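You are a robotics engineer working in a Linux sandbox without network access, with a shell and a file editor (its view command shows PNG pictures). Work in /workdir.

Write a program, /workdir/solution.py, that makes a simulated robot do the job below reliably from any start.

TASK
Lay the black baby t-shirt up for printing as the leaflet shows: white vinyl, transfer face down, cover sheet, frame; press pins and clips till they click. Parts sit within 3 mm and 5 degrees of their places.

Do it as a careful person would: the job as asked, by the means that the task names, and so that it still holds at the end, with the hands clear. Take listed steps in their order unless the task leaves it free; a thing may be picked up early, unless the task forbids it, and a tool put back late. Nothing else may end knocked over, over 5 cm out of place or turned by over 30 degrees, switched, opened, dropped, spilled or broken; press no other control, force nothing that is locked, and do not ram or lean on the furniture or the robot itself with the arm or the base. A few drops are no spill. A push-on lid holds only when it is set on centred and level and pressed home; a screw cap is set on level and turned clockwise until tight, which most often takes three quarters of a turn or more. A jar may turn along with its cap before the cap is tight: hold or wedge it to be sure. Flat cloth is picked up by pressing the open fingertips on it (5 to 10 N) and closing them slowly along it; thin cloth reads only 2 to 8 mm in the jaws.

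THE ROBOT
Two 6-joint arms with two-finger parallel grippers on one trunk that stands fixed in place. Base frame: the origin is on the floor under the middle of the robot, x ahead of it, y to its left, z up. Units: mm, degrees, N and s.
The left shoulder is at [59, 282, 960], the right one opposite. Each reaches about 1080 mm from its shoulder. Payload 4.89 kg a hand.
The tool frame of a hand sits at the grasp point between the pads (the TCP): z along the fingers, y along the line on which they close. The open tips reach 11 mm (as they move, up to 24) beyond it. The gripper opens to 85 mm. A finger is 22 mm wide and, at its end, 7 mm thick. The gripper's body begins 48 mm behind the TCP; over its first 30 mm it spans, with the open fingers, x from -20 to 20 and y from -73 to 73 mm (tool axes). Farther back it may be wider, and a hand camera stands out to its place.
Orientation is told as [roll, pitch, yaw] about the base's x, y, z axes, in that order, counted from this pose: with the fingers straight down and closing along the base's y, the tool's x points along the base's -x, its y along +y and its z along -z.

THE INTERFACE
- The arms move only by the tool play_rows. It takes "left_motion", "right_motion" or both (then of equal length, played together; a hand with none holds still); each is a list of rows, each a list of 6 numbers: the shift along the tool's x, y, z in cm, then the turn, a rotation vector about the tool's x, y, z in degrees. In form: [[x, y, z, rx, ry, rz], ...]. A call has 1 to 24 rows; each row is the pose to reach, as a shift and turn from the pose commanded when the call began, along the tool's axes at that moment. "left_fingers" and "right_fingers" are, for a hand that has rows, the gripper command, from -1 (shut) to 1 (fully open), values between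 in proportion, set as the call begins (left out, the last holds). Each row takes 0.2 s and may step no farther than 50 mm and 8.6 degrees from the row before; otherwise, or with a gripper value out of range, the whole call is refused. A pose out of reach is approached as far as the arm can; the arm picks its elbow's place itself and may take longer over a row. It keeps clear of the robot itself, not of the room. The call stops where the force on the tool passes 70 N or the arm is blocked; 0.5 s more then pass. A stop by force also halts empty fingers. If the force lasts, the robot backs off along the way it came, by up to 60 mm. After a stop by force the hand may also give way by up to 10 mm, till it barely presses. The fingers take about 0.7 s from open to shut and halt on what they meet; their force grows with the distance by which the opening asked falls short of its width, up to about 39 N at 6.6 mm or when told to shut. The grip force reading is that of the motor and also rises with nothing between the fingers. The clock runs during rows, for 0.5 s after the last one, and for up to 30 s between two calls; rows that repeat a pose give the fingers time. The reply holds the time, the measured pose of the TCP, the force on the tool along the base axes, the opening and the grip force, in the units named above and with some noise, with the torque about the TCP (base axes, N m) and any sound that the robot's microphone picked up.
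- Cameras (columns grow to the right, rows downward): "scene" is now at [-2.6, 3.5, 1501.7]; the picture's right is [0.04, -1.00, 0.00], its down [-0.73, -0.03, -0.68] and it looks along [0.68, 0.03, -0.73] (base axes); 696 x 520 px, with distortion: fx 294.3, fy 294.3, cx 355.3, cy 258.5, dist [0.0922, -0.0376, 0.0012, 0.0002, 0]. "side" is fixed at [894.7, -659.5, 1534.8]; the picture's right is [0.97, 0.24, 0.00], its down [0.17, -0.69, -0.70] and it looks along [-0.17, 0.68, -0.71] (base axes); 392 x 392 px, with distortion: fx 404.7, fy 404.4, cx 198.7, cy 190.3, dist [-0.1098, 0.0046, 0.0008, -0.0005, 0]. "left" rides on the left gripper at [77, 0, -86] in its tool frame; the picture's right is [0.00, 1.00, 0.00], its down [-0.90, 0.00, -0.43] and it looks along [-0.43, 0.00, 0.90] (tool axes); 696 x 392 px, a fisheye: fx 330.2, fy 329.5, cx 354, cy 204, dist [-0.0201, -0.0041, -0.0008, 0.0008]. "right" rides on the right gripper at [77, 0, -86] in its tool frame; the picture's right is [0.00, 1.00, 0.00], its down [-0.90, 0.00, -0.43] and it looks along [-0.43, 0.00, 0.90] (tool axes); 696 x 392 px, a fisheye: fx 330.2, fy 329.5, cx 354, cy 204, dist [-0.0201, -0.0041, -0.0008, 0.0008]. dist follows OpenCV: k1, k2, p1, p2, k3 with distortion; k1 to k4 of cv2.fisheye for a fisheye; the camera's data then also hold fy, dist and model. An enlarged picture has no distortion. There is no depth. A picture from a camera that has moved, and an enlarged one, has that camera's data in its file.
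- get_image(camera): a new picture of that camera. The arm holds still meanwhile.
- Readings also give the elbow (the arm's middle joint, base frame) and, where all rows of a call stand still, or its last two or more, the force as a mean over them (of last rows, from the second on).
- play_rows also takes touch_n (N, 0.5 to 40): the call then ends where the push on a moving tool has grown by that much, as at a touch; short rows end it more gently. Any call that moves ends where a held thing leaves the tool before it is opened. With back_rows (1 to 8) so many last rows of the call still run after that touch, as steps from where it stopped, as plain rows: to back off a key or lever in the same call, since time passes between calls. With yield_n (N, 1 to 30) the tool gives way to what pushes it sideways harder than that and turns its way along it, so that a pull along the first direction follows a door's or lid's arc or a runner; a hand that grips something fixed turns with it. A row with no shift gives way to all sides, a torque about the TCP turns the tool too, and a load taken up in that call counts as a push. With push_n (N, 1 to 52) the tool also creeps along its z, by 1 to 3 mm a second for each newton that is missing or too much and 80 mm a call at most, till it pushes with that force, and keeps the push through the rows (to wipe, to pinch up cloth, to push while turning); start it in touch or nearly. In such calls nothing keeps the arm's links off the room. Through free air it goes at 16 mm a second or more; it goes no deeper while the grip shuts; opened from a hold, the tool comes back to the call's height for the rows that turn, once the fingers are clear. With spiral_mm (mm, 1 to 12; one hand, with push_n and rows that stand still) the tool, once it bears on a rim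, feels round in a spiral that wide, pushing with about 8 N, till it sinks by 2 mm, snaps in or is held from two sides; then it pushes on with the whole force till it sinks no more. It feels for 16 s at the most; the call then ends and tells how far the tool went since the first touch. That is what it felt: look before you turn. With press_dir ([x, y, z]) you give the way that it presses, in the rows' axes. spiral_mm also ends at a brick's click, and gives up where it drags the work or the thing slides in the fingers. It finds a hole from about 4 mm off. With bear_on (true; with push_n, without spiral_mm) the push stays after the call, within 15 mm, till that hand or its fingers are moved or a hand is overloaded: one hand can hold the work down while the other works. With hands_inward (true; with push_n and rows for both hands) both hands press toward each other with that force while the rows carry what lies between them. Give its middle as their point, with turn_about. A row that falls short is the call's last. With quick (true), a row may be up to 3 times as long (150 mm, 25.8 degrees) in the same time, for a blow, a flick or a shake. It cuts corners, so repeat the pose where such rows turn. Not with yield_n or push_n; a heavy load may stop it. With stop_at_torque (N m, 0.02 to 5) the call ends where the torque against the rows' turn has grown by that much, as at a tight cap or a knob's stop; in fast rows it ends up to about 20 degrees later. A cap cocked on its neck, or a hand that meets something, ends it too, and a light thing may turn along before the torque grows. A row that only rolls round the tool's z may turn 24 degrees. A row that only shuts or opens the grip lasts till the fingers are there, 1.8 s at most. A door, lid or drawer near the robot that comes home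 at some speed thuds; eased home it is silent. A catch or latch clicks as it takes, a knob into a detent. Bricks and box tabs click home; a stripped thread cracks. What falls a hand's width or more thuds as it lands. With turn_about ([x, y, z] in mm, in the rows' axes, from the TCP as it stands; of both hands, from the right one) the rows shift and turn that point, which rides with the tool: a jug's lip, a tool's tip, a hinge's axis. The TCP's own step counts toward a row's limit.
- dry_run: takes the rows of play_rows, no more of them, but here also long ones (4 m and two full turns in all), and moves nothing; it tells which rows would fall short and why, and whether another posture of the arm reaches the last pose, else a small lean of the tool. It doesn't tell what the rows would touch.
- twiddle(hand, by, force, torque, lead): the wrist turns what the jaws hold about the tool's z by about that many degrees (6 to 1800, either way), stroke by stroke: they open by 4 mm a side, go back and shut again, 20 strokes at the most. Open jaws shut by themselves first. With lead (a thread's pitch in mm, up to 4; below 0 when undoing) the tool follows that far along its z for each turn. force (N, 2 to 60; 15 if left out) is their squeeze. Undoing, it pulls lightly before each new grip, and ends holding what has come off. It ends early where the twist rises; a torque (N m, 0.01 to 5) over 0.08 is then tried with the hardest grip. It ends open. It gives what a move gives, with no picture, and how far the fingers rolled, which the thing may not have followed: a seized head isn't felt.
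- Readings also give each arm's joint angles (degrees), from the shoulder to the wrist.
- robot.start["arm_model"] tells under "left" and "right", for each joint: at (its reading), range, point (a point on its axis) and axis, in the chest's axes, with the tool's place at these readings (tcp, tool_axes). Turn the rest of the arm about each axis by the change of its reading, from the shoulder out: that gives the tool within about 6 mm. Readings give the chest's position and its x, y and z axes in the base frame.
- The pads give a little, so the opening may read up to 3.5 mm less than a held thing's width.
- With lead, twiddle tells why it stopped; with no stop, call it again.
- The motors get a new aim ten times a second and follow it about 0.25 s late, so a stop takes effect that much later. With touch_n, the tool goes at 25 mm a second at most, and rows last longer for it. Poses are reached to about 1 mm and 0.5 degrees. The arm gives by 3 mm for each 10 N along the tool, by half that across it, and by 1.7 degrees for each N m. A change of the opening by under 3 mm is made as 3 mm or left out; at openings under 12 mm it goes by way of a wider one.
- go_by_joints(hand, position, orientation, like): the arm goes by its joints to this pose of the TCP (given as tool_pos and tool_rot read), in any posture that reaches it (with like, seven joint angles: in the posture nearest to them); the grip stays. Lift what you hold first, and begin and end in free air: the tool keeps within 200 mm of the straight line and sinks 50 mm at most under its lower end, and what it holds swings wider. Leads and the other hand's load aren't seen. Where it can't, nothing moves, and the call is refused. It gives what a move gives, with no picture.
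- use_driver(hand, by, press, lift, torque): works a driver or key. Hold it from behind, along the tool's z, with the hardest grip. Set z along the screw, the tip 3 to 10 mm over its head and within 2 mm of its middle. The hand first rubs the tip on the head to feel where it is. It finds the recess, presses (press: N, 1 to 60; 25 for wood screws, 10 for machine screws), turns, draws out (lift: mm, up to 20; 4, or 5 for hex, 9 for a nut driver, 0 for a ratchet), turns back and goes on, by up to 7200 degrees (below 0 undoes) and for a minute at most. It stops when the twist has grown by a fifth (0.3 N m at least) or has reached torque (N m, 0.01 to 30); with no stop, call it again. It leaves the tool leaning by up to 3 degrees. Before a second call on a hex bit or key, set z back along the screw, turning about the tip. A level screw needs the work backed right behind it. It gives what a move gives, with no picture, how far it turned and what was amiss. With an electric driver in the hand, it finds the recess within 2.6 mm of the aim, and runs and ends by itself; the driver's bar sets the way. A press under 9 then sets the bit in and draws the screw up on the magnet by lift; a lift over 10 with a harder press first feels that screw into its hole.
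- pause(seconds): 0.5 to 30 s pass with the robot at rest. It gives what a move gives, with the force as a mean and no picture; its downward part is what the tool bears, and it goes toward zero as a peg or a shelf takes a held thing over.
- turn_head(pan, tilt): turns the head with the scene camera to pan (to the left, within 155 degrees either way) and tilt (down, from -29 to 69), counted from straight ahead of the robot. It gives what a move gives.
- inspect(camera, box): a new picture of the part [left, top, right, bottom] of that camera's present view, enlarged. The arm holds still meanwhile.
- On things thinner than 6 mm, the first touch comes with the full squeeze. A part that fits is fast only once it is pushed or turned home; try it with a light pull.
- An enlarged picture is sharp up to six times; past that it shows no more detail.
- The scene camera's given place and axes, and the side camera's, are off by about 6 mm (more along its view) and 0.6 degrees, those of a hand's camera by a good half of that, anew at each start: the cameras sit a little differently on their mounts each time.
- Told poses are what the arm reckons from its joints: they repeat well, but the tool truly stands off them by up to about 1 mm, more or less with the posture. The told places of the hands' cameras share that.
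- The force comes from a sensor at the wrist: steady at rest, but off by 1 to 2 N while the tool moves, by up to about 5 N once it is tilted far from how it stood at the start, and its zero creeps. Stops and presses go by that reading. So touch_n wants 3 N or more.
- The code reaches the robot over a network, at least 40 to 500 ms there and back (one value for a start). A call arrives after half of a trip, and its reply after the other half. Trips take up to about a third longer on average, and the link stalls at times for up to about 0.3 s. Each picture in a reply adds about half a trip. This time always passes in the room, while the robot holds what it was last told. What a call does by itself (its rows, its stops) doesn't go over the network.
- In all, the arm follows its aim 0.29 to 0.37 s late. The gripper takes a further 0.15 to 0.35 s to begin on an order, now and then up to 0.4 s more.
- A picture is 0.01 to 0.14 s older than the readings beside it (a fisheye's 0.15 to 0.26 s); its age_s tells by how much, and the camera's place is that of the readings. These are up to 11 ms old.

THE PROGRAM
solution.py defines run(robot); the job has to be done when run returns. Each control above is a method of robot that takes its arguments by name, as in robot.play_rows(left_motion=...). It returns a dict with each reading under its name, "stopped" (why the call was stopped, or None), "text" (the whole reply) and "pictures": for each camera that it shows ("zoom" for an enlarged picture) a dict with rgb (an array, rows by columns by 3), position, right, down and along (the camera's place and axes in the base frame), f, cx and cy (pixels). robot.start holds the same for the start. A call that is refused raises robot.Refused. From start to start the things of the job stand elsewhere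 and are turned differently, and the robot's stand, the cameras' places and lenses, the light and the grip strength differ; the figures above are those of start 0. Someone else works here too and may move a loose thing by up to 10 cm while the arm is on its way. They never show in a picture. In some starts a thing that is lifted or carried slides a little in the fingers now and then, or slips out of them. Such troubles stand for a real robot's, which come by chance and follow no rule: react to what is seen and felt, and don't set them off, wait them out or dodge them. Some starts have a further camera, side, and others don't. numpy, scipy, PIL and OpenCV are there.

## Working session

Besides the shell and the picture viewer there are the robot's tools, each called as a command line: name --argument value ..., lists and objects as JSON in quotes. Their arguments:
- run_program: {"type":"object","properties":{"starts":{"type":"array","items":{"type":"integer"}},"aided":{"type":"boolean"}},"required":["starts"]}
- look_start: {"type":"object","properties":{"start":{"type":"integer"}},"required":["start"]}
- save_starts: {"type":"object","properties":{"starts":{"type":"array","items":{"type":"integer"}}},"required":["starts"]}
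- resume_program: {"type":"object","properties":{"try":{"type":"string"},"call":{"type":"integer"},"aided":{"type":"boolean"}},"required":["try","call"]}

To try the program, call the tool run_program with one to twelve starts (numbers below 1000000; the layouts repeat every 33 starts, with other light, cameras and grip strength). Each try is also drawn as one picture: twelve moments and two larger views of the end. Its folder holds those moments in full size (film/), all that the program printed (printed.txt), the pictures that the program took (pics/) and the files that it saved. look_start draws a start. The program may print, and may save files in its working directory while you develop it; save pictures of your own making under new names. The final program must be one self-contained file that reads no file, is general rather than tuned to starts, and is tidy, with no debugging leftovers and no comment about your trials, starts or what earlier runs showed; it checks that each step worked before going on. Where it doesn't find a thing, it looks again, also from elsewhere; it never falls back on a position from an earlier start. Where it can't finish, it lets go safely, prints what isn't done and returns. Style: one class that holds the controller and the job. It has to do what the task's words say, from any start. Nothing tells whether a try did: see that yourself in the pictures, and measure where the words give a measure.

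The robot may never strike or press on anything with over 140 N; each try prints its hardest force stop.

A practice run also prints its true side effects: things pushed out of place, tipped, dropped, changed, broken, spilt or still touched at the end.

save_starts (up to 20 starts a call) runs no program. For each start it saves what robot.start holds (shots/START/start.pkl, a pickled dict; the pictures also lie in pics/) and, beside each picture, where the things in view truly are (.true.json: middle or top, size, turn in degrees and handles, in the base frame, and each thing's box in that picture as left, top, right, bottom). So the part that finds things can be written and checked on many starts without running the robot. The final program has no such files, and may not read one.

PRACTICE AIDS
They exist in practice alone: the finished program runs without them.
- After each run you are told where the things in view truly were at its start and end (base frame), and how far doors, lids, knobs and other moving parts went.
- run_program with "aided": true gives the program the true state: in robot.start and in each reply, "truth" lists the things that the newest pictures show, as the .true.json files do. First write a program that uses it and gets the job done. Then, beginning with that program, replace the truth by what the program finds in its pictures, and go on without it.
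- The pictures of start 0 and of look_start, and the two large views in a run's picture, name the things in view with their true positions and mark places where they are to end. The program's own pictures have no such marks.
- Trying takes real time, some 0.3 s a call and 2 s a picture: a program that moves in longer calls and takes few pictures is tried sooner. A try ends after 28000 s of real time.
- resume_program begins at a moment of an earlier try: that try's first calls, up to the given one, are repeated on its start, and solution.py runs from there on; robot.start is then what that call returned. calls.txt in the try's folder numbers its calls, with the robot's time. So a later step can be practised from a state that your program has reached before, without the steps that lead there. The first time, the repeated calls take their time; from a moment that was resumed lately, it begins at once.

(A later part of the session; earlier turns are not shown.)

run_program --starts '[33,34,35,36,37,39,40,50]' --aided true

```text
start 33: the program ran to its end; ended at 667 s after 306 calls; force stops 0; side effects: none; picture: runs/025_start33/film.png
truly, at the start (base frame, mm): silicone pad middle [731.0, 258.0, 732.0], turned -9.0 degrees; black baby t-shirt middle [980.0, 287.0, 735.0], turned -165.0 degrees; white vinyl sheet middle [789.0, -183.0, 729.0], turned -85.0 degrees; sunrise transfer card middle [930.0, -172.0, 729.0], turned -91.0 degrees; brown cover sheet middle [636.0, -187.0, 729.0], turned 79.0 degrees; hold-down frame middle [925.0, 63.0, 732.0], turned -90.0 degrees; register pin middle [636.0, 46.0, 726.0], turned 170.0 degrees; register pin middle [624.0, 153.0, 726.0], turned 83.0 degrees; push clip middle [774.0, -61.0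, 729.0], turned 2.0 degrees; push clip middle [609.0, -1.0, 729.0], turned 150.0 degrees; push clip middle [594.0, 103.0, 729.0], turned -92.0 degrees; push clip middle [846.0, 104.0, 729.0], turned 1.0 degrees; pin block middle [600.0, 265.0, 727.0], turned -90.0 degrees; grooved post middle [850.0, -382.0, 802.0], turned -90.0 degrees
truly, at the end (base frame, mm): silicone pad middle [757.0, 51.0, 755.0], turned -90.0 degrees; black baby t-shirt middle [980.0, 287.0, 735.0], turned -165.0 degrees; white vinyl sheet middle [789.0, -183.0, 729.0], turned -85.0 degrees; sunrise transfer card middle [930.0, -172.0, 729.0], turned -91.0 degrees; brown cover sheet middle [636.0, -187.0, 729.0], turned 79.0 degrees; hold-down frame middle [925.0, 63.0, 732.0], turned -90.0 degrees; register pin middle [732.0, -23.0, 756.0], turned -93.0 degrees; register pin middle [732.0, 123.0, 756.0], turned -117.0 degrees; push clip middle [774.0, -61.0, 729.0], turned 2.0 degrees; push clip middle [609.0, -1.0, 729.0], turned 150.0 degrees; push clip middle [594.0, 103.0, 729.0], turned -92.0 degrees; push clip middle [865.0, 225.0, 729.0], turned -66.0 degrees; pin block middle [600.0, 265.0, 727.0], turned -90.0 degrees; leaflet middle [1076.0, -60.0, 865.0], turned -90.0 degrees; sponge middle [910.0, 490.0, 916.0]
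laid 3 cpu 60 wall 725

start 34: the program ran to its end; ended at 660 s after 275 calls; force stops 0; side effects: none; picture: runs/025_start34/film.png
truly, at the start (base frame, mm): silicone pad middle [731.0, 148.0, 732.0], turned -92.0 degrees; black baby t-shirt middle [1024.0, 151.0, 735.0], turned -39.0 degrees; white vinyl sheet middle [788.0, -326.0, 729.0], turned -92.0 degrees; sunrise transfer card middle [930.0, -322.0, 729.0], turned -91.0 degrees; brown cover sheet middle [649.0, -321.0, 729.0], turned -89.0 degrees; hold-down frame middle [912.0, -111.0, 732.0], turned -77.0 degrees; register pin middle [857.0, 72.0, 726.0], turned 148.0 degrees; register pin middle [650.0, -60.0, 726.0], turned -107.0 degrees; push clip middle [588.0, -12.0, 729.0], turned 118.0 degrees; push clip middle [602.0, -171.0, 729.0], turned -173.0 degrees; push clip middle [591.0, 215.0, 729.0], turned -112.0 degrees; push clip middle [559.0, -330.0, 729.0], turned 169.0 degrees; pin block middle [600.0, 115.0, 727.0], turned -90.0 degrees; grooved post middle [850.0, -532.0, 802.0], turned -90.0 degrees; microfibre cloth middle [732.0, 452.0, 903.0], its own corners [[608.0, 322.0, 903.0], [852.0, 326.0, 904.0], [850.0, 573.0, 903.0], [607.0, 569.0, 904.0]], 100% lying open; sponge middle [910.0, 340.0, 916.0]
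truly, at the end (base frame, mm): silicone pad middle [757.0, -99.0, 755.0], turned -90.0 degrees; black baby t-shirt middle [1024.0, 151.0, 735.0], turned -39.0 degrees; white vinyl sheet middle [788.0, -326.0, 729.0], turned -92.0 degrees; sunrise transfer card middle [930.0, -322.0, 729.0], turned -91.0 degrees; brown cover sheet middle [649.0, -321.0, 729.0], turned -89.0 degrees; hold-down frame middle [912.0, -111.0, 732.0], turned -77.0 degrees; register pin middle [732.0, -173.0, 756.0], turned -89.0 degrees; register pin middle [732.0, -27.0, 757.0], turned -86.0 degrees; push clip middle [588.0, -12.0, 729.0], turned 118.0 degrees; push clip middle [602.0, -171.0, 729.0], turned -173.0 degrees; push clip middle [591.0, 215.0, 729.0], turned -112.0 degrees; push clip middle [559.0, -330.0, 729.0], turned 169.0 degrees; pin block middle [600.0, 115.0, 727.0], turned -90.0 degrees; microfibre cloth middle [732.0, 452.0, 903.0], its own corners [[608.0, 322.0, 903.0], [852.0, 326.0, 904.0], [850.0, 573.0, 903.0], [607.0, 569.0, 904.0]], 100% lying open; leaflet middle [1076.0, -210.0, 865.0], turned -90.0 degrees; sponge middle [910.0, 340.0, 916.0]
truly, parts that move: small spray bottle trigger turns from 0 (shut) to 20 (open) degrees: -0 at the start, -0 to -0 on the way, -0 at the end
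laid 3 cpu 45 wall 660

start 35: the program ran to its end; ended at 481 s after 206 calls; force stops 0; side effects: none; picture: runs/025_start35/film.png
truly, at the start (base frame, mm): silicone pad middle [774.0, 252.0, 732.0], turned -92.0 degrees; black baby t-shirt middle [1009.0, 302.0, 735.0], turned 140.0 degrees; white vinyl sheet middle [835.0, -186.0, 729.0], turned -95.0 degrees; sunrise transfer card middle [980.0, -172.0, 729.0], turned -91.0 degrees; brown cover sheet middle [680.0, -165.0, 729.0], turned -100.0 degrees; hold-down frame middle [936.0, 41.0, 732.0], turned -86.0 degrees; register pin middle [670.0, -50.0, 726.0], turned 179.0 degrees; register pin middle [657.0, 382.0, 726.0], turned 75.0 degrees; push clip middle [647.0, 196.0, 729.0], turned 131.0 degrees; push clip middle [630.0, 120.0, 729.0], turned -2.0 degrees; push clip middle [699.0, 75.0, 729.0], turned -39.0 degrees; push clip middle [643.0, -8.0, 729.0], turned 114.0 degrees; pin block middle [650.0, 265.0, 727.0], turned -90.0 degrees; grooved post middle [900.0, -382.0, 802.0], turned -90.0 degrees
truly, at the end (base frame, mm): silicone pad middle [806.0, 50.0, 755.0], turned -90.0 degrees; black baby t-shirt middle [1009.0, 302.0, 735.0], turned 140.0 degrees; white vinyl sheet middle [835.0, -186.0, 729.0], turned -95.0 degrees; sunrise transfer card middle [980.0, -172.0, 729.0], turned -91.0 degrees; brown cover sheet middle [680.0, -165.0, 729.0], turned -100.0 degrees; hold-down frame middle [936.0, 41.0, 732.0], turned -86.0 degrees; register pin middle [782.0, -23.0, 756.0], turned -91.0 degrees; register pin middle [782.0, 123.0, 756.0], turned -154.0 degrees; push clip middle [647.0, 196.0, 729.0], turned 131.0 degrees; push clip middle [630.0, 120.0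, 729.0], turned -2.0 degrees; push clip middle [699.0, 75.0, 729.0], turned -39.0 degrees; push clip middle [643.0, -8.0, 729.0], turned 114.0 degrees; pin block middle [650.0, 265.0, 727.0], turned -90.0 degrees; leaflet middle [1128.0, -72.0, 865.0], turned -90.0 degrees; sponge middle [960.0, 490.0, 916.0]; microfibre cloth middle [782.0, 602.0, 903.0], its own corners [[658.0, 472.0, 903.0], [902.0, 476.0, 904.0], [900.0, 723.0, 903.0], [657.0, 719.0, 904.0]], 100% lying open
truly, parts that move: right double base unit door turns from 0 (shut) to 108 (open) degrees: 0 at the start, 0 to 0 on the way, 0 at the end
laid 3 cpu 31 wall 516

start 36: the program ran to its end; ended at 454 s after 195 calls; force stops 0; side effects: none; picture: runs/025_start36/film.png
truly, at the start (base frame, mm): silicone pad middle [781.0, 348.0, 732.0], turned -94.0 degrees; black baby t-shirt middle [1004.0, 346.0, 735.0], turned -118.0 degrees; white vinyl sheet middle [835.0, -98.0, 729.0], turned -93.0 degrees; sunrise transfer card middle [980.0, -122.0, 729.0], turned -91.0 degrees; brown cover sheet middle [686.0, -118.0, 729.0], turned -94.0 degrees; hold-down frame middle [976.0, 108.0, 732.0], turned -84.0 degrees; register pin middle [798.0, 226.0, 726.0], turned 61.0 degrees; register pin middle [642.0, 249.0, 726.0], turned 171.0 degrees; push clip middle [688.0, 137.0, 729.0], turned 63.0 degrees; push clip middle [737.0, 212.0, 729.0], turned -144.0 degrees; push clip middle [692.0, 76.0, 729.0], turned 35.0 degrees; push clip middle [694.0, 216.0, 729.0], turned 13.0 degrees; pin block middle [650.0, 315.0, 727.0], turned -90.0 degrees; microfibre cloth middle [782.0, 652.0, 903.0], its own corners [[658.0, 522.0, 903.0], [902.0, 526.0, 904.0], [900.0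, 773.0, 903.0], [657.0, 769.0, 904.0]], 100% lying open; grooved post middle [900.0, -332.0, 802.0], turned -90.0 degrees; grooved post middle [962.0, -332.0, 802.0], turned -90.0 degrees
truly, at the end (base frame, mm): silicone pad middle [806.0, 100.0, 755.0], turned -90.0 degrees; black baby t-shirt middle [1004.0, 346.0, 735.0], turned -118.0 degrees; white vinyl sheet middle [835.0, -98.0, 729.0], turned -93.0 degrees; sunrise transfer card middle [980.0, -122.0, 729.0], turned -91.0 degrees; brown cover sheet middle [686.0, -118.0, 729.0], turned -94.0 degrees; hold-down frame middle [976.0, 108.0, 732.0], turned -84.0 degrees; register pin middle [782.0, 173.0, 756.0], turned -71.0 degrees; register pin middle [782.0, 27.0, 756.0], turned -91.0 degrees; push clip middle [688.0, 137.0, 729.0], turned 63.0 degrees; push clip middle [737.0, 212.0, 729.0], turned -144.0 degrees; push clip middle [692.0, 76.0, 729.0], turned 35.0 degrees; push clip middle [694.0, 216.0, 729.0], turned 13.0 degrees; pin block middle [650.0, 315.0, 727.0], turned -90.0 degrees; leaflet middle [1126.0, -10.0, 865.0], turned -90.0 degrees; sponge middle [960.0, 540.0, 916.0]
truly, parts that move: small spray bottle trigger turns from 0 (shut) to 20 (open) degrees: -0 at the start, -0 to -0 on the way, -0 at the end
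laid 3 cpu 30 wall 502

start 37: the program ran to its end; ended at 482 s after 171 calls; force stops 0; side effects: none; picture: runs/025_start37/film.png
truly, at the start (base frame, mm): silicone pad middle [754.0, 142.0, 732.0], turned -176.0 degrees; black baby t-shirt middle [949.0, 178.0, 735.0], turned 5.0 degrees; white vinyl sheet middle [790.0, -258.0, 729.0], turned -85.0 degrees; sunrise transfer card middle [930.0, -272.0, 729.0], turned -91.0 degrees; brown cover sheet middle [645.0, -281.0, 729.0], turned -88.0 degrees; hold-down frame middle [898.0, -50.0, 732.0], turned -94.0 degrees; register pin middle [633.0, -61.0, 726.0], turned 48.0 degrees; register pin middle [638.0, 100.0, 726.0], turned -123.0 degrees; push clip middle [609.0, 252.0, 729.0], turned 96.0 degrees; push clip middle [585.0, 95.0, 729.0], turned 112.0 degrees; push clip middle [604.0, -141.0, 729.0], turned -12.0 degrees; push clip middle [557.0, -188.0, 729.0], turned 36.0 degrees; microfibre cloth middle [732.0, 502.0, 903.0], its own corners [[608.0, 372.0, 903.0], [852.0, 376.0, 904.0], [850.0, 623.0, 903.0], [607.0, 619.0, 904.0]], 100% lying open; sponge middle [910.0, 390.0, 916.0]; grooved post middle [850.0, -482.0, 802.0], turned -90.0 degrees; small spray bottle middle [1050.0, 420.0, 1012.0], turned -90.0 degrees
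truly, at the end (base frame, mm): silicone pad middle [754.0, 142.0, 732.0], turned -176.0 degrees; black baby t-shirt middle [949.0, 178.0, 735.0], turned 5.0 degrees; white vinyl sheet middle [790.0, -258.0, 729.0], turned -85.0 degrees; sunrise transfer card middle [930.0, -272.0, 729.0], turned -91.0 degrees; brown cover sheet middle [645.0, -281.0, 729.0], turned -88.0 degrees; hold-down frame middle [898.0, -50.0, 732.0], turned -94.0 degrees; register pin middle [633.0, -61.0, 726.0], turned 48.0 degrees; register pin middle [638.0, 100.0, 726.0], turned -123.0 degrees; push clip middle [609.0, 252.0, 729.0], turned 96.0 degrees; push clip middle [585.0, 95.0, 729.0], turned 112.0 degrees; push clip middle [604.0, -141.0, 729.0], turned -12.0 degrees; push clip middle [557.0, -188.0, 729.0], turned 36.0 degrees; pin block middle [600.0, 165.0, 727.0], turned -90.0 degrees; sponge middle [910.0, 390.0, 916.0]; microfibre cloth middle [732.0, 502.0, 903.0], its own corners [[608.0, 372.0, 903.0], [852.0, 376.0, 904.0], [850.0, 623.0, 903.0], [607.0, 619.0, 904.0]], 100% lying open; small spray bottle middle [1050.0, 420.0, 1012.0], turned -90.0 degrees
ERR Astray('no way was found to take the pad')
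laid 0 cpu 83 wall 505

start 39: the program ran to its end; ended at 509 s after 229 calls; force stops 0; side effects: none; picture: runs/025_start39/film.png
truly, at the start (base frame, mm): silicone pad middle [757.0, 123.0, 732.0], turned -86.0 degrees; black baby t-shirt middle [965.0, 117.0, 735.0], turned -94.0 degrees; white vinyl sheet middle [781.0, -314.0, 729.0], turned -90.0 degrees; sunrise transfer card middle [924.0, -308.0, 729.0], turned -98.0 degrees; brown cover sheet middle [642.0, -326.0, 729.0], turned -94.0 degrees; hold-down frame middle [901.0, -96.0, 732.0], turned -92.0 degrees; register pin middle [653.0, -61.0, 726.0], turned 98.0 degrees; register pin middle [738.0, 16.0, 726.0], turned -21.0 degrees; push clip middle [647.0, -178.0, 729.0], turned 70.0 degrees; push clip middle [632.0, 193.0, 729.0], turned -51.0 degrees; push clip middle [610.0, -92.0, 729.0], turned -34.0 degrees; push clip middle [613.0, -28.0, 729.0], turned 29.0 degrees; microfibre cloth middle [732.0, 452.0, 903.0], its own corners [[608.0, 322.0, 903.0], [852.0, 326.0, 904.0], [850.0, 573.0, 903.0], [607.0, 569.0, 904.0]], 100% lying open; pin block middle [600.0, 115.0, 727.0], turned -90.0 degrees; sponge middle [910.0, 340.0, 916.0]; grooved post middle [850.0, -532.0, 802.0], turned -90.0 degrees
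truly, at the end (base frame, mm): silicone pad middle [757.0, -101.0, 755.0], turned -90.0 degrees; black baby t-shirt middle [965.0, 117.0, 735.0], turned -94.0 degrees; white vinyl sheet middle [781.0, -314.0, 729.0], turned -90.0 degrees; sunrise transfer card middle [924.0, -308.0, 729.0], turned -98.0 degrees; brown cover sheet middle [642.0, -326.0, 729.0], turned -94.0 degrees; hold-down frame middle [901.0, -96.0, 732.0], turned -92.0 degrees; register pin middle [732.0, -27.0, 756.0], turned -42.0 degrees; register pin middle [732.0, -173.0, 756.0], turned -101.0 degrees; push clip middle [647.0, -178.0, 729.0], turned 70.0 degrees; push clip middle [632.0, 193.0, 729.0], turned -51.0 degrees; push clip middle [610.0, -92.0, 729.0], turned -34.0 degrees; push clip middle [613.0, -28.0, 729.0], turned 29.0 degrees; pin block middle [600.0, 115.0, 727.0], turned -90.0 degrees; microfibre cloth middle [732.0, 452.0, 903.0], its own corners [[608.0, 322.0, 903.0], [852.0, 326.0, 904.0], [850.0, 573.0, 903.0], [607.0, 569.0, 904.0]], 100% lying open; leaflet middle [1076.0, -210.0, 865.0], turned -90.0 degrees; sponge middle [910.0, 340.0, 916.0]
truly, parts that move: small spray bottle trigger turns from 0 (shut) to 20 (open) degrees: -0 at the start, -0 to -0 on the way, -0 at the end
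laid 3 cpu 39 wall 553

start 40: the program ran to its end; ended at 655 s after 298 calls; force stops 0; side effects: none; picture: runs/025_start40/film.png
truly, at the start (base frame, mm): silicone pad middle [784.0, 153.0, 732.0], turned -90.0 degrees; black baby t-shirt middle [1015.0, 206.0, 735.0], turned -43.0 degrees; white vinyl sheet middle [836.0, -289.0, 729.0], turned -87.0 degrees; sunrise transfer card middle [980.0, -272.0, 729.0], turned -91.0 degrees; brown cover sheet middle [693.0, -270.0, 729.0], turned -91.0 degrees; hold-down frame middle [957.0, -65.0, 732.0], turned 85.0 degrees; register pin middle [686.0, 28.0, 726.0], turned -43.0 degrees; register pin middle [629.0, -58.0, 726.0], turned -159.0 degrees; push clip middle [808.0, 255.0, 729.0], turned -62.0 degrees; push clip middle [654.0, 246.0, 729.0], turned 83.0 degrees; push clip middle [687.0, -22.0, 729.0], turned 63.0 degrees; push clip middle [600.0, -216.0, 729.0], turned 44.0 degrees; microfibre cloth middle [782.0, 502.0, 903.0], its own corners [[658.0, 372.0, 903.0], [902.0, 376.0, 904.0], [900.0, 623.0, 903.0], [657.0, 619.0, 904.0]], 100% lying open; pin block middle [650.0, 165.0, 727.0], turned -90.0 degrees; sponge middle [960.0, 390.0, 916.0]
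truly, at the end (base frame, mm): silicone pad middle [806.0, -50.0, 755.0], turned -90.0 degrees; black baby t-shirt middle [1015.0, 206.0, 735.0], turned -43.0 degrees; white vinyl sheet middle [836.0, -289.0, 729.0], turned -87.0 degrees; sunrise transfer card middle [980.0, -272.0, 729.0], turned -91.0 degrees; brown cover sheet middle [693.0, -270.0, 729.0], turned -91.0 degrees; hold-down frame middle [957.0, -65.0, 732.0], turned 85.0 degrees; register pin middle [782.0, 23.0, 756.0], turned -120.0 degrees; register pin middle [782.0, -123.0, 756.0], turned -94.0 degrees; push clip middle [808.0, 255.0, 729.0], turned -62.0 degrees; push clip middle [654.0, 246.0, 729.0], turned 83.0 degrees; push clip middle [687.0, -22.0, 729.0], turned 63.0 degrees; push clip middle [600.0, -216.0, 729.0], turned 44.0 degrees; pin block middle [650.0, 165.0, 727.0], turned -90.0 degrees; leaflet middle [1126.0, -160.0, 865.0], turned -90.0 degrees; sponge middle [960.0, 390.0, 916.0]
laid 3 cpu 47 wall 701

start 50: the program ran to its end; ended at 418 s after 211 calls; force stops 0; side effects: none; picture: runs/025_start50/film.png
truly, at the start (base frame, mm): silicone pad middle [784.0, 137.0, 732.0], turned -88.0 degrees; black baby t-shirt middle [1003.0, 189.0, 735.0], turned -146.0 degrees; white vinyl sheet middle [787.0, -287.0, 729.0], turned -87.0 degrees; sunrise transfer card middle [930.0, -272.0, 729.0], turned -91.0 degrees; brown cover sheet middle [637.0, -255.0, 729.0], turned -85.0 degrees; hold-down frame middle [913.0, -63.0, 732.0], turned -84.0 degrees; register pin middle [656.0, -61.0, 726.0], turned -84.0 degrees; register pin middle [587.0, -94.0, 726.0], turned 70.0 degrees; push clip middle [585.0, 10.0, 729.0], turned 126.0 degrees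; push clip middle [709.0, 261.0, 729.0], turned 45.0 degrees; push clip middle [658.0, 167.0, 729.0], turned -13.0 degrees; push clip middle [664.0, 70.0, 729.0], turned 120.0 degrees; pin block middle [600.0, 165.0, 727.0], turned -90.0 degrees; microfibre cloth middle [732.0, 502.0, 903.0], its own corners [[608.0, 372.0, 903.0], [852.0, 376.0, 904.0], [850.0, 623.0, 903.0], [607.0, 619.0, 904.0]], 100% lying open; sponge middle [910.0, 390.0, 916.0]
truly, at the end (base frame, mm): silicone pad middle [757.0, -51.0, 755.0], turned -90.0 degrees; black baby t-shirt middle [963.0, 157.0, 735.0], turned -146.0 degrees; white vinyl sheet middle [787.0, -287.0, 729.0], turned -87.0 degrees; sunrise transfer card middle [930.0, -272.0, 729.0], turned -91.0 degrees; brown cover sheet middle [637.0, -255.0, 729.0], turned -85.0 degrees; hold-down frame middle [913.0, -63.0, 732.0], turned -84.0 degrees; register pin middle [732.0, 23.0, 756.0], turned -104.0 degrees; register pin middle [732.0, -123.0, 756.0], turned -89.0 degrees; push clip middle [585.0, 10.0, 729.0], turned 126.0 degrees; push clip middle [709.0, 261.0, 729.0], turned 45.0 degrees; push clip middle [658.0, 167.0, 729.0], turned -13.0 degrees; push clip middle [664.0, 70.0, 729.0], turned 120.0 degrees; pin block middle [600.0, 165.0, 727.0], turned -90.0 degrees; microfibre cloth middle [732.0, 502.0, 903.0], its own corners [[608.0, 372.0, 903.0], [852.0, 376.0, 904.0], [850.0, 623.0, 903.0], [607.0, 619.0, 904.0]], 100% lying open; leaflet middle [1076.0, -160.0, 865.0], turned -90.0 degrees; sponge middle [910.0, 390.0, 916.0]
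truly, parts that move: small spray bottle trigger turns from 0 (shut) to 20 (open) degrees: -0 at the start, -0 to -0 on the way, -0 at the end
laid 3 cpu 29 wall 460
```

```bash
cd /workdir; cat > lg.sh <<'E'
#!/bin/bash
# usage: lg.sh runprefix pattern
for d in runs/$1_*; do echo "== $d"; grep -E "$2" $d/log.txt | sed 's/ from \[.*//' | cut -c1-${3:-150}; done
E
chmod +x lg.sh; ./lg.sh 025 "SETBACK|MOVE (pad|shirt|clip)|shift|laid|rests|>> [^h]|push "
```

```text
== runs/025_start33
[62 t=156] MOVE clip 4 shift left lean 0.0 w 16.0 out [4. 0. 0.]
[82 t=197] MOVE pad shift left lean 0.0 w 26 out [0. 0. 0.]
[101 t=242] MOVE pad lay left lean 0.0 w 3.0 out [0. 0. 0.]
[120 t=275] laid [-0.18  0.11  2.27 -0.   -0.41 -0.02] [0.  0.1 0.5]
[121 t=278] laid [-0.1  -0.7   1.62  0.3  -0.41  0.08] [0.2 0.1 0.7]
[122 t=281] laid [-0.59 -0.61  3.66 -0.5   0.3  -0.21] [-2.9  3.8  2.4]
[124 t=285] SETBACK the pad does not go down
[132 t=305] MOVE pad lay left lean -0.0 w 3.0 out [0. 0. 0.]
[140 t=323] SETBACK the pad left the fingers
[141 t=324]    >> stopped in row 3 (left hand): the held thing left the tool; the commanded pose is now the measured one 0.0 85.1
[164 t=392] MOVE pad lay left lean 0.0 w 3.0 out [0. 0. 0.]
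[179 t=420] laid [-0.95 -0.31  2.71 -0.03  0.14 -0.06] [-0.3  0.2  1.1]
[180 t=424] laid [ 0.55 -0.42  2.4  -0.03 -0.16  0.24] [0.3 0.8 1.7]
[181 t=428] laid [ 0.37  0.15  2.64 -0.03  0.04  0.14] [ 0.3 -0.2  0.4]
[183 t=433] SETBACK the pad does not go down
[191 t=453] MOVE pad lay left lean -0.0 w 3.0 out [0. 0. 0.]
[211 t=489] laid [-0.68 -0.11  0.4  -0.32  0.24 -0.2 ] [ 1.  -0.5  0.7]
[214 t=492] rests 0.77 [-1.04  0.1   1.84 -0.27  0.23  0.06]
[249 t=558]    push 1@9.5 4@9.5 7@8.5 10@8.0 9@6.0 15@5.6 17@5.2 21@4.3 24@3.8 20@-0.1
[256 t=568] MOVE pin 1 shift left lean -0.0 w 13.0 out [0. 0. 0.]
[299 t=659]    push 0@8.1 4@8.0 6@6.3 8@5.6 10@5.1 13@4.2 16@3.5 12@0.1
== runs/025_start34
[95 t=242] MOVE pad lay right lean 16.0 w 3.0 out [0. 0. 0.]
[114 t=287] laid [-0.29 -0.35  4.06 -0.05 -0.17 -0.02] [ 0.8 -0.4  0.4]
[115 t=289] laid [-0.06 -0.25  4.54 -0.05  0.33 -0.02] [1.3 0.6 3. ]
[116 t=292] laid [ 0.1   0.15  4.21 -0.05  0.03 -0.02] [1.  0.  0.6]
[118 t=297] SETBACK the pad does not go down
[126 t=316] MOVE pad lay right lean -16.0 w 3.0 out [0. 0. 0.]
[130 t=330] SETBACK the pad is not where it was
[133 t=337] MOVE pad lay right lean -8.0 w 3.0 out [0. 0. 0.]
[151 t=380] laid [-0.08  0.58  2.71 -0.27 -0.09  0.12] [-0.3 -0.2  0.4]
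[154 t=384] rests 0.85 [-1.07  0.35  2.14 -0.04 -0.52  0.1 ]
[190 t=474]    push -0@9.4 5@9.4 8@8.3 8@6.7 12@6.0 14@5.3 17@5.0 21@4.3 17@0.5
[198 t=486] MOVE pin 2 shift right lean 0.0 w 47.0 out [-4.  0.  0.]
[210 t=512]    >> stopped in row 5 (right hand): the held thing left the tool; the commanded pose is now the measured one 85.0 42.0
[210 t=512] SETBACK the right hand was stopped on its way
[222 t=539] SETBACK the pin 2 is not where it was
[269 t=652]    push 0@8.4 6@8.5 5@7.0 8@6.5 11@5.8 13@4.8 11@1.9
== runs/025_start35
[58 t=153] MOVE pad lay left lean -8.0 w 3.0 out [0. 0. 0.]
[77 t=191] laid [-0.55 -0.48  2.85  0.    0.06  0.02] [-0.3  0.   0.2]
[78 t=195] laid [-0.12 -0.22  2.62  0.   -0.14 -0.08] [0.  0.4 0.2]
[79 t=199] laid [ 0.04 -0.43  2.13  0.2  -0.34 -0.05] [-0.3  0.2  0.8]
[81 t=205] SETBACK the pad does not go down
[89 t=226] MOVE pad lay left lean 8.0 w 3.0 out [0. 0. 0.]
[103 t=257] laid [-0.35 -1.27  0.28 -0.6   0.58 -0.07] [ 0.4 -0.1  0.3]
[106 t=261] rests 0.79 [-0.53 -0.17  2.32 -0.61  0.19 -0.1 ]
[138 t=332]    push 2@9.3 4@8.9 6@8.2 7@6.5 11@5.6 13@5.2 16@4.7 11@0.4
[149 t=357] MOVE pin 2 shift right lean -40.0 w 13.0 out [0. 0. 0.]
[199 t=471]    push 1@8.4 5@8.4 5@6.7 8@6.4 10@5.9 12@5.1 14@4.6 11@0.7
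== runs/025_start36
[58 t=157] MOVE pad lay left lean -0.0 w 3.0 out [0. 0. 0.]
[76 t=191] laid [-0.31  0.42  3.15 -0.19  0.09  0.  ] [ 0.2  0.5 -0.1]
[77 t=194] laid [ 0.21 -0.76  3.33 -0.29  0.09 -0.1 ] [-2.8  1.4  2.5]
[78 t=196] laid [-0.07  0.69  2.06  0.31 -0.02 -0.  ] [-0.6  0.7 -0.4]
[80 t=202] SETBACK the pad does not go down
[88 t=221] MOVE pad lay left lean 0.0 w 3.0 out [0. 0. 0.]
[103 t=255] laid [ 0.49  0.03 -0.43 -0.29  0.07  0.11] [-0.1  0.2 -0.1]
[106 t=259] rests 0.74 [ 0.05 -0.14  1.96 -0.48  0.21  0.04]
[135 t=325]    push -2@6.9 2@6.8 6@6.1 8@5.5 10@4.9 8@2.0 9@0.3
[146 t=349] MOVE pin 2 shift left lean -0.0 w 13.0 out [0. 0. 0.]
[189 t=446]    push 1@7.9 5@7.8 6@6.6 8@6.1 10@5.6 12@4.7 15@4.0 12@0.5
== runs/025_start37
[57 t=133] SETBACK no way was found to take the pad
[76 t=192] SETBACK no way was found to take the pad
[95 t=249] SETBACK no way was found to take the pad
[114 t=307] SETBACK no way was found to take the pad
[133 t=366] SETBACK no way was found to take the pad
[152 t=424] SETBACK no way was found to take the pad
[171 t=481] SETBACK no way was found to take the pad
== runs/025_start39
[58 t=146] MOVE pad lay right lean 16.0 w 3.0 out [0. 0. 0.]
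[77 t=188] laid [-0.38 -0.12  4.19  0.03  0.12  0.06] [0.  0.7 0. ]
[78 t=191] laid [-1.78 -0.3   4.39 -0.16 -0.08 -0.48] [ 0.7  1.4 -0.2]
[79 t=194] laid [-0.14  0.04  4.74 -0.35 -0.08 -0.02] [0.4 0.6 0.2]
[81 t=199] SETBACK the pad does not go down
[89 t=218] MOVE pad lay right lean -16.0 w 3.0 out [0. 0. 0.]
[109 t=262] laid [-0.66  0.7  -2.01 -0.67  0.05 -0.23] [ 1.   1.2 -0.4]
[112 t=266] rests 0.81 [ 1.85  0.03  1.32 -0.12  0.25 -0.08]
[114 t=270] MOVE pin 1 shift right lean -0.0 w 8.0 out [0. 0. 0.]
[116 t=278] SETBACK the pin 1 is not where it was
[119 t=282] MOVE pin 1 shift right lean 0.0 w 8.0 out [0. 4. 0.]
[167 t=390]    push -0@8.6 3@8.7 6@7.9 8@6.3 12@5.1 15@4.3 17@3.8 14@0.4
[175 t=401] MOVE pin 2 shift right lean 0.0 w 47.0 out [-4.  0.  0.]
[196 t=448] SETBACK the pin 2 is not where it was
[224 t=503]    push 1@6.4 4@6.4 8@5.9 11@4.9 13@3.1 15@2.8 19@2.5 22@1.8 25@0.7 22@-3.3
== runs/025_start40
[58 t=134] MOVE pad lay right lean 24.0 w 3.0 out [0. 0. 0.]
[79 t=177] laid [-1.12 -0.31  3.19  0.03 -0.22 -0.23] [-1.6  0.2  0.7]
[80 t=180] laid [ 0.7   0.    3.77 -0.15  0.08  0.25] [-1.2 -0.1  0.9]
[81 t=183] laid [ 0.2  -0.3   3.77 -0.15  0.08  0.25] [-1.4  0.4  0.1]
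[83 t=187] SETBACK the pad does not go down
[94 t=218] MOVE pad lay right lean -24.0 w 3.0 out [0. 0. 0.]
[106 t=248]    >> stopped in row 5 (right hand): the held thing left the tool; the commanded pose is now the measured one 85.1 0.0
[106 t=248] SETBACK the pad left the fingers
[127 t=312] MOVE pad shift left lean 0.0 w 3.0 out [0. 0. 0.]
[144 t=352] MOVE pad lay right lean -0.0 w 3.0 out [0. 0. 0.]
[165 t=398] laid [-0.67 -0.16  2.99 -0.01  0.06  0.15] [-0.3  0.   0.5]
[166 t=401] laid [ 0.68 -0.06  2.72 -0.01 -0.04  0.15] [-0.5  0.2  1. ]
[167 t=403] laid [-0.    0.21  3.09 -0.21 -0.04  0.05] [ 0.5 -0.1  0.6]
[169 t=409] SETBACK the pad does not go down
[181 t=443] MOVE pad lay right lean -0.0 w 3.0 out [0. 0. 0.]
[203 t=490] laid [ 0.54 -1.21  0.34 -0.41  0.29  0.42] [ 0.4 -0.2  1.1]
[206 t=493] rests 0.81 [ 0.19 -0.51  1.98 -0.53  0.06 -0.13]
[235 t=547]    push -0@10.8 5@10.8 7@10.2 9@9.5 11@7.5 14@7.1 17@6.7 20@5.9 22@4.5 23@3.2 16@-1.6
[244 t=559] MOVE pin 2 shift left lean -0.0 w 13.0 out [0. 0. 0.]
[291 t=647]    push 1@8.5 3@8.5 5@7.5 8@6.7 10@5.7 12@5.0 12@3.1 12@1.3
== runs/025_start50
[59 t=140] MOVE pad lay left lean -8.0 w 3.0 out [0. 0. 0.]
[75 t=170] laid [-1.2   0.35  4.5  -0.12  0.02 -0.29] [ 0.4  0.2 -0.3]
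[76 t=172] laid [ 1.1  -2.24  3.98  0.18 -0.08  0.23] [0.  1.4 0.6]
[77 t=174] laid [ 1.26 -0.74  3.61  0.18 -0.18  0.23] [-0.8 -1.5  1.5]
[79 t=176] SETBACK the pad does not go down
[88 t=198] MOVE pad lay left lean 8.0 w 3.0 out [0. 0. 0.]
[103 t=224] laid [-0.52 -0.24  1.58  0.21  0.4  -0.  ] [-0.2 -1.1  0.4]
[106 t=227] rests 0.83 [ 0.83  0.63  2.26 -0.58  0.3   0.04]
[144 t=296]    push 1@9.2 6@9.0 7@8.6 8@6.5 12@6.1 14@5.8 19@5.2 21@4.8 24@3.4 25@1.0 24@-0.7 24@-2.3 25@-3.6 24@-6.2
[152 t=306] MOVE pin 2 shift left lean -0.0 w 47.0 out [-4.  0.  0.]
[205 t=411]    push -0@9.0 5@8.9 6@8.0 7@6.8 10@6.3 12@5.5 15@5.0 17@4.2 15@0.5
```

```bash
cd /workdir && ls && wc -l src/*.py && cat build.sh d3.py lg.sh && ls runs | tail -20
```

```text
__pycache__
base0.py
build.sh
cal0.py
cal1.py
ck.py
col.py
core.py
d0.pkl
d1.py
d2.py
d3.py
d4.py
devlib.py
dims.py
geo.py
lay.py
le0.pkl
lg.sh
mm.py
mont.py
off.py
pics
runs
shots
solution.py
src
start0
t1.py
t2.py
t3.py
t4.py
t5.py
t6.py
t7.py
truths.py
v
   107 src/00_head.py
    76 src/10_math.py
   173 src/20_body.py
   173 src/30_move.py
   312 src/40_see.py
   146 src/50_find.py
   189 src/55_spot.py
   354 src/60_plan.py
   367 src/70_skills.py
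  1897 total
#!/bin/bash
# usage: build.sh [dev tail]
cd /workdir; cat src/[0-8]*.py > core.py
if [ -n "$1" ]; then cat core.py devlib.py $1 > solution.py; else cat core.py src/9*.py > solution.py; fi
python3 -m py_compile solution.py
def run(robot):
    J=Dev(robot)
    try:
        if CK: J.restore(CK)
        else: J.find_workplace()
        J.lay_up()
        for h in J.HANDS: J.park(h)
    except SystemExit: pass
    except Exception as e:
        J.say(traceback.format_exc()); print('ERR',repr(e))
    finally:
        J.dump(); print('laid',len(J.laid),'cpu',round(time.process_time()),'wall',round(time.time()-J.t0))
#!/bin/bash
# usage: lg.sh runprefix pattern
for d in runs/$1_*; do echo "== $d"; grep -E "$2" $d/log.txt | sed 's/ from \[.*//' | cut -c1-${3:-150}; done
020_start18
021_start18
022_start18
023_start33
023_start34
023_start35
023_start36
023_start37
023_start38
023_start39
023_start40
024_start38
025_start33
025_start34
025_start35
025_start36
025_start37
025_start39
025_start40
025_start50
```

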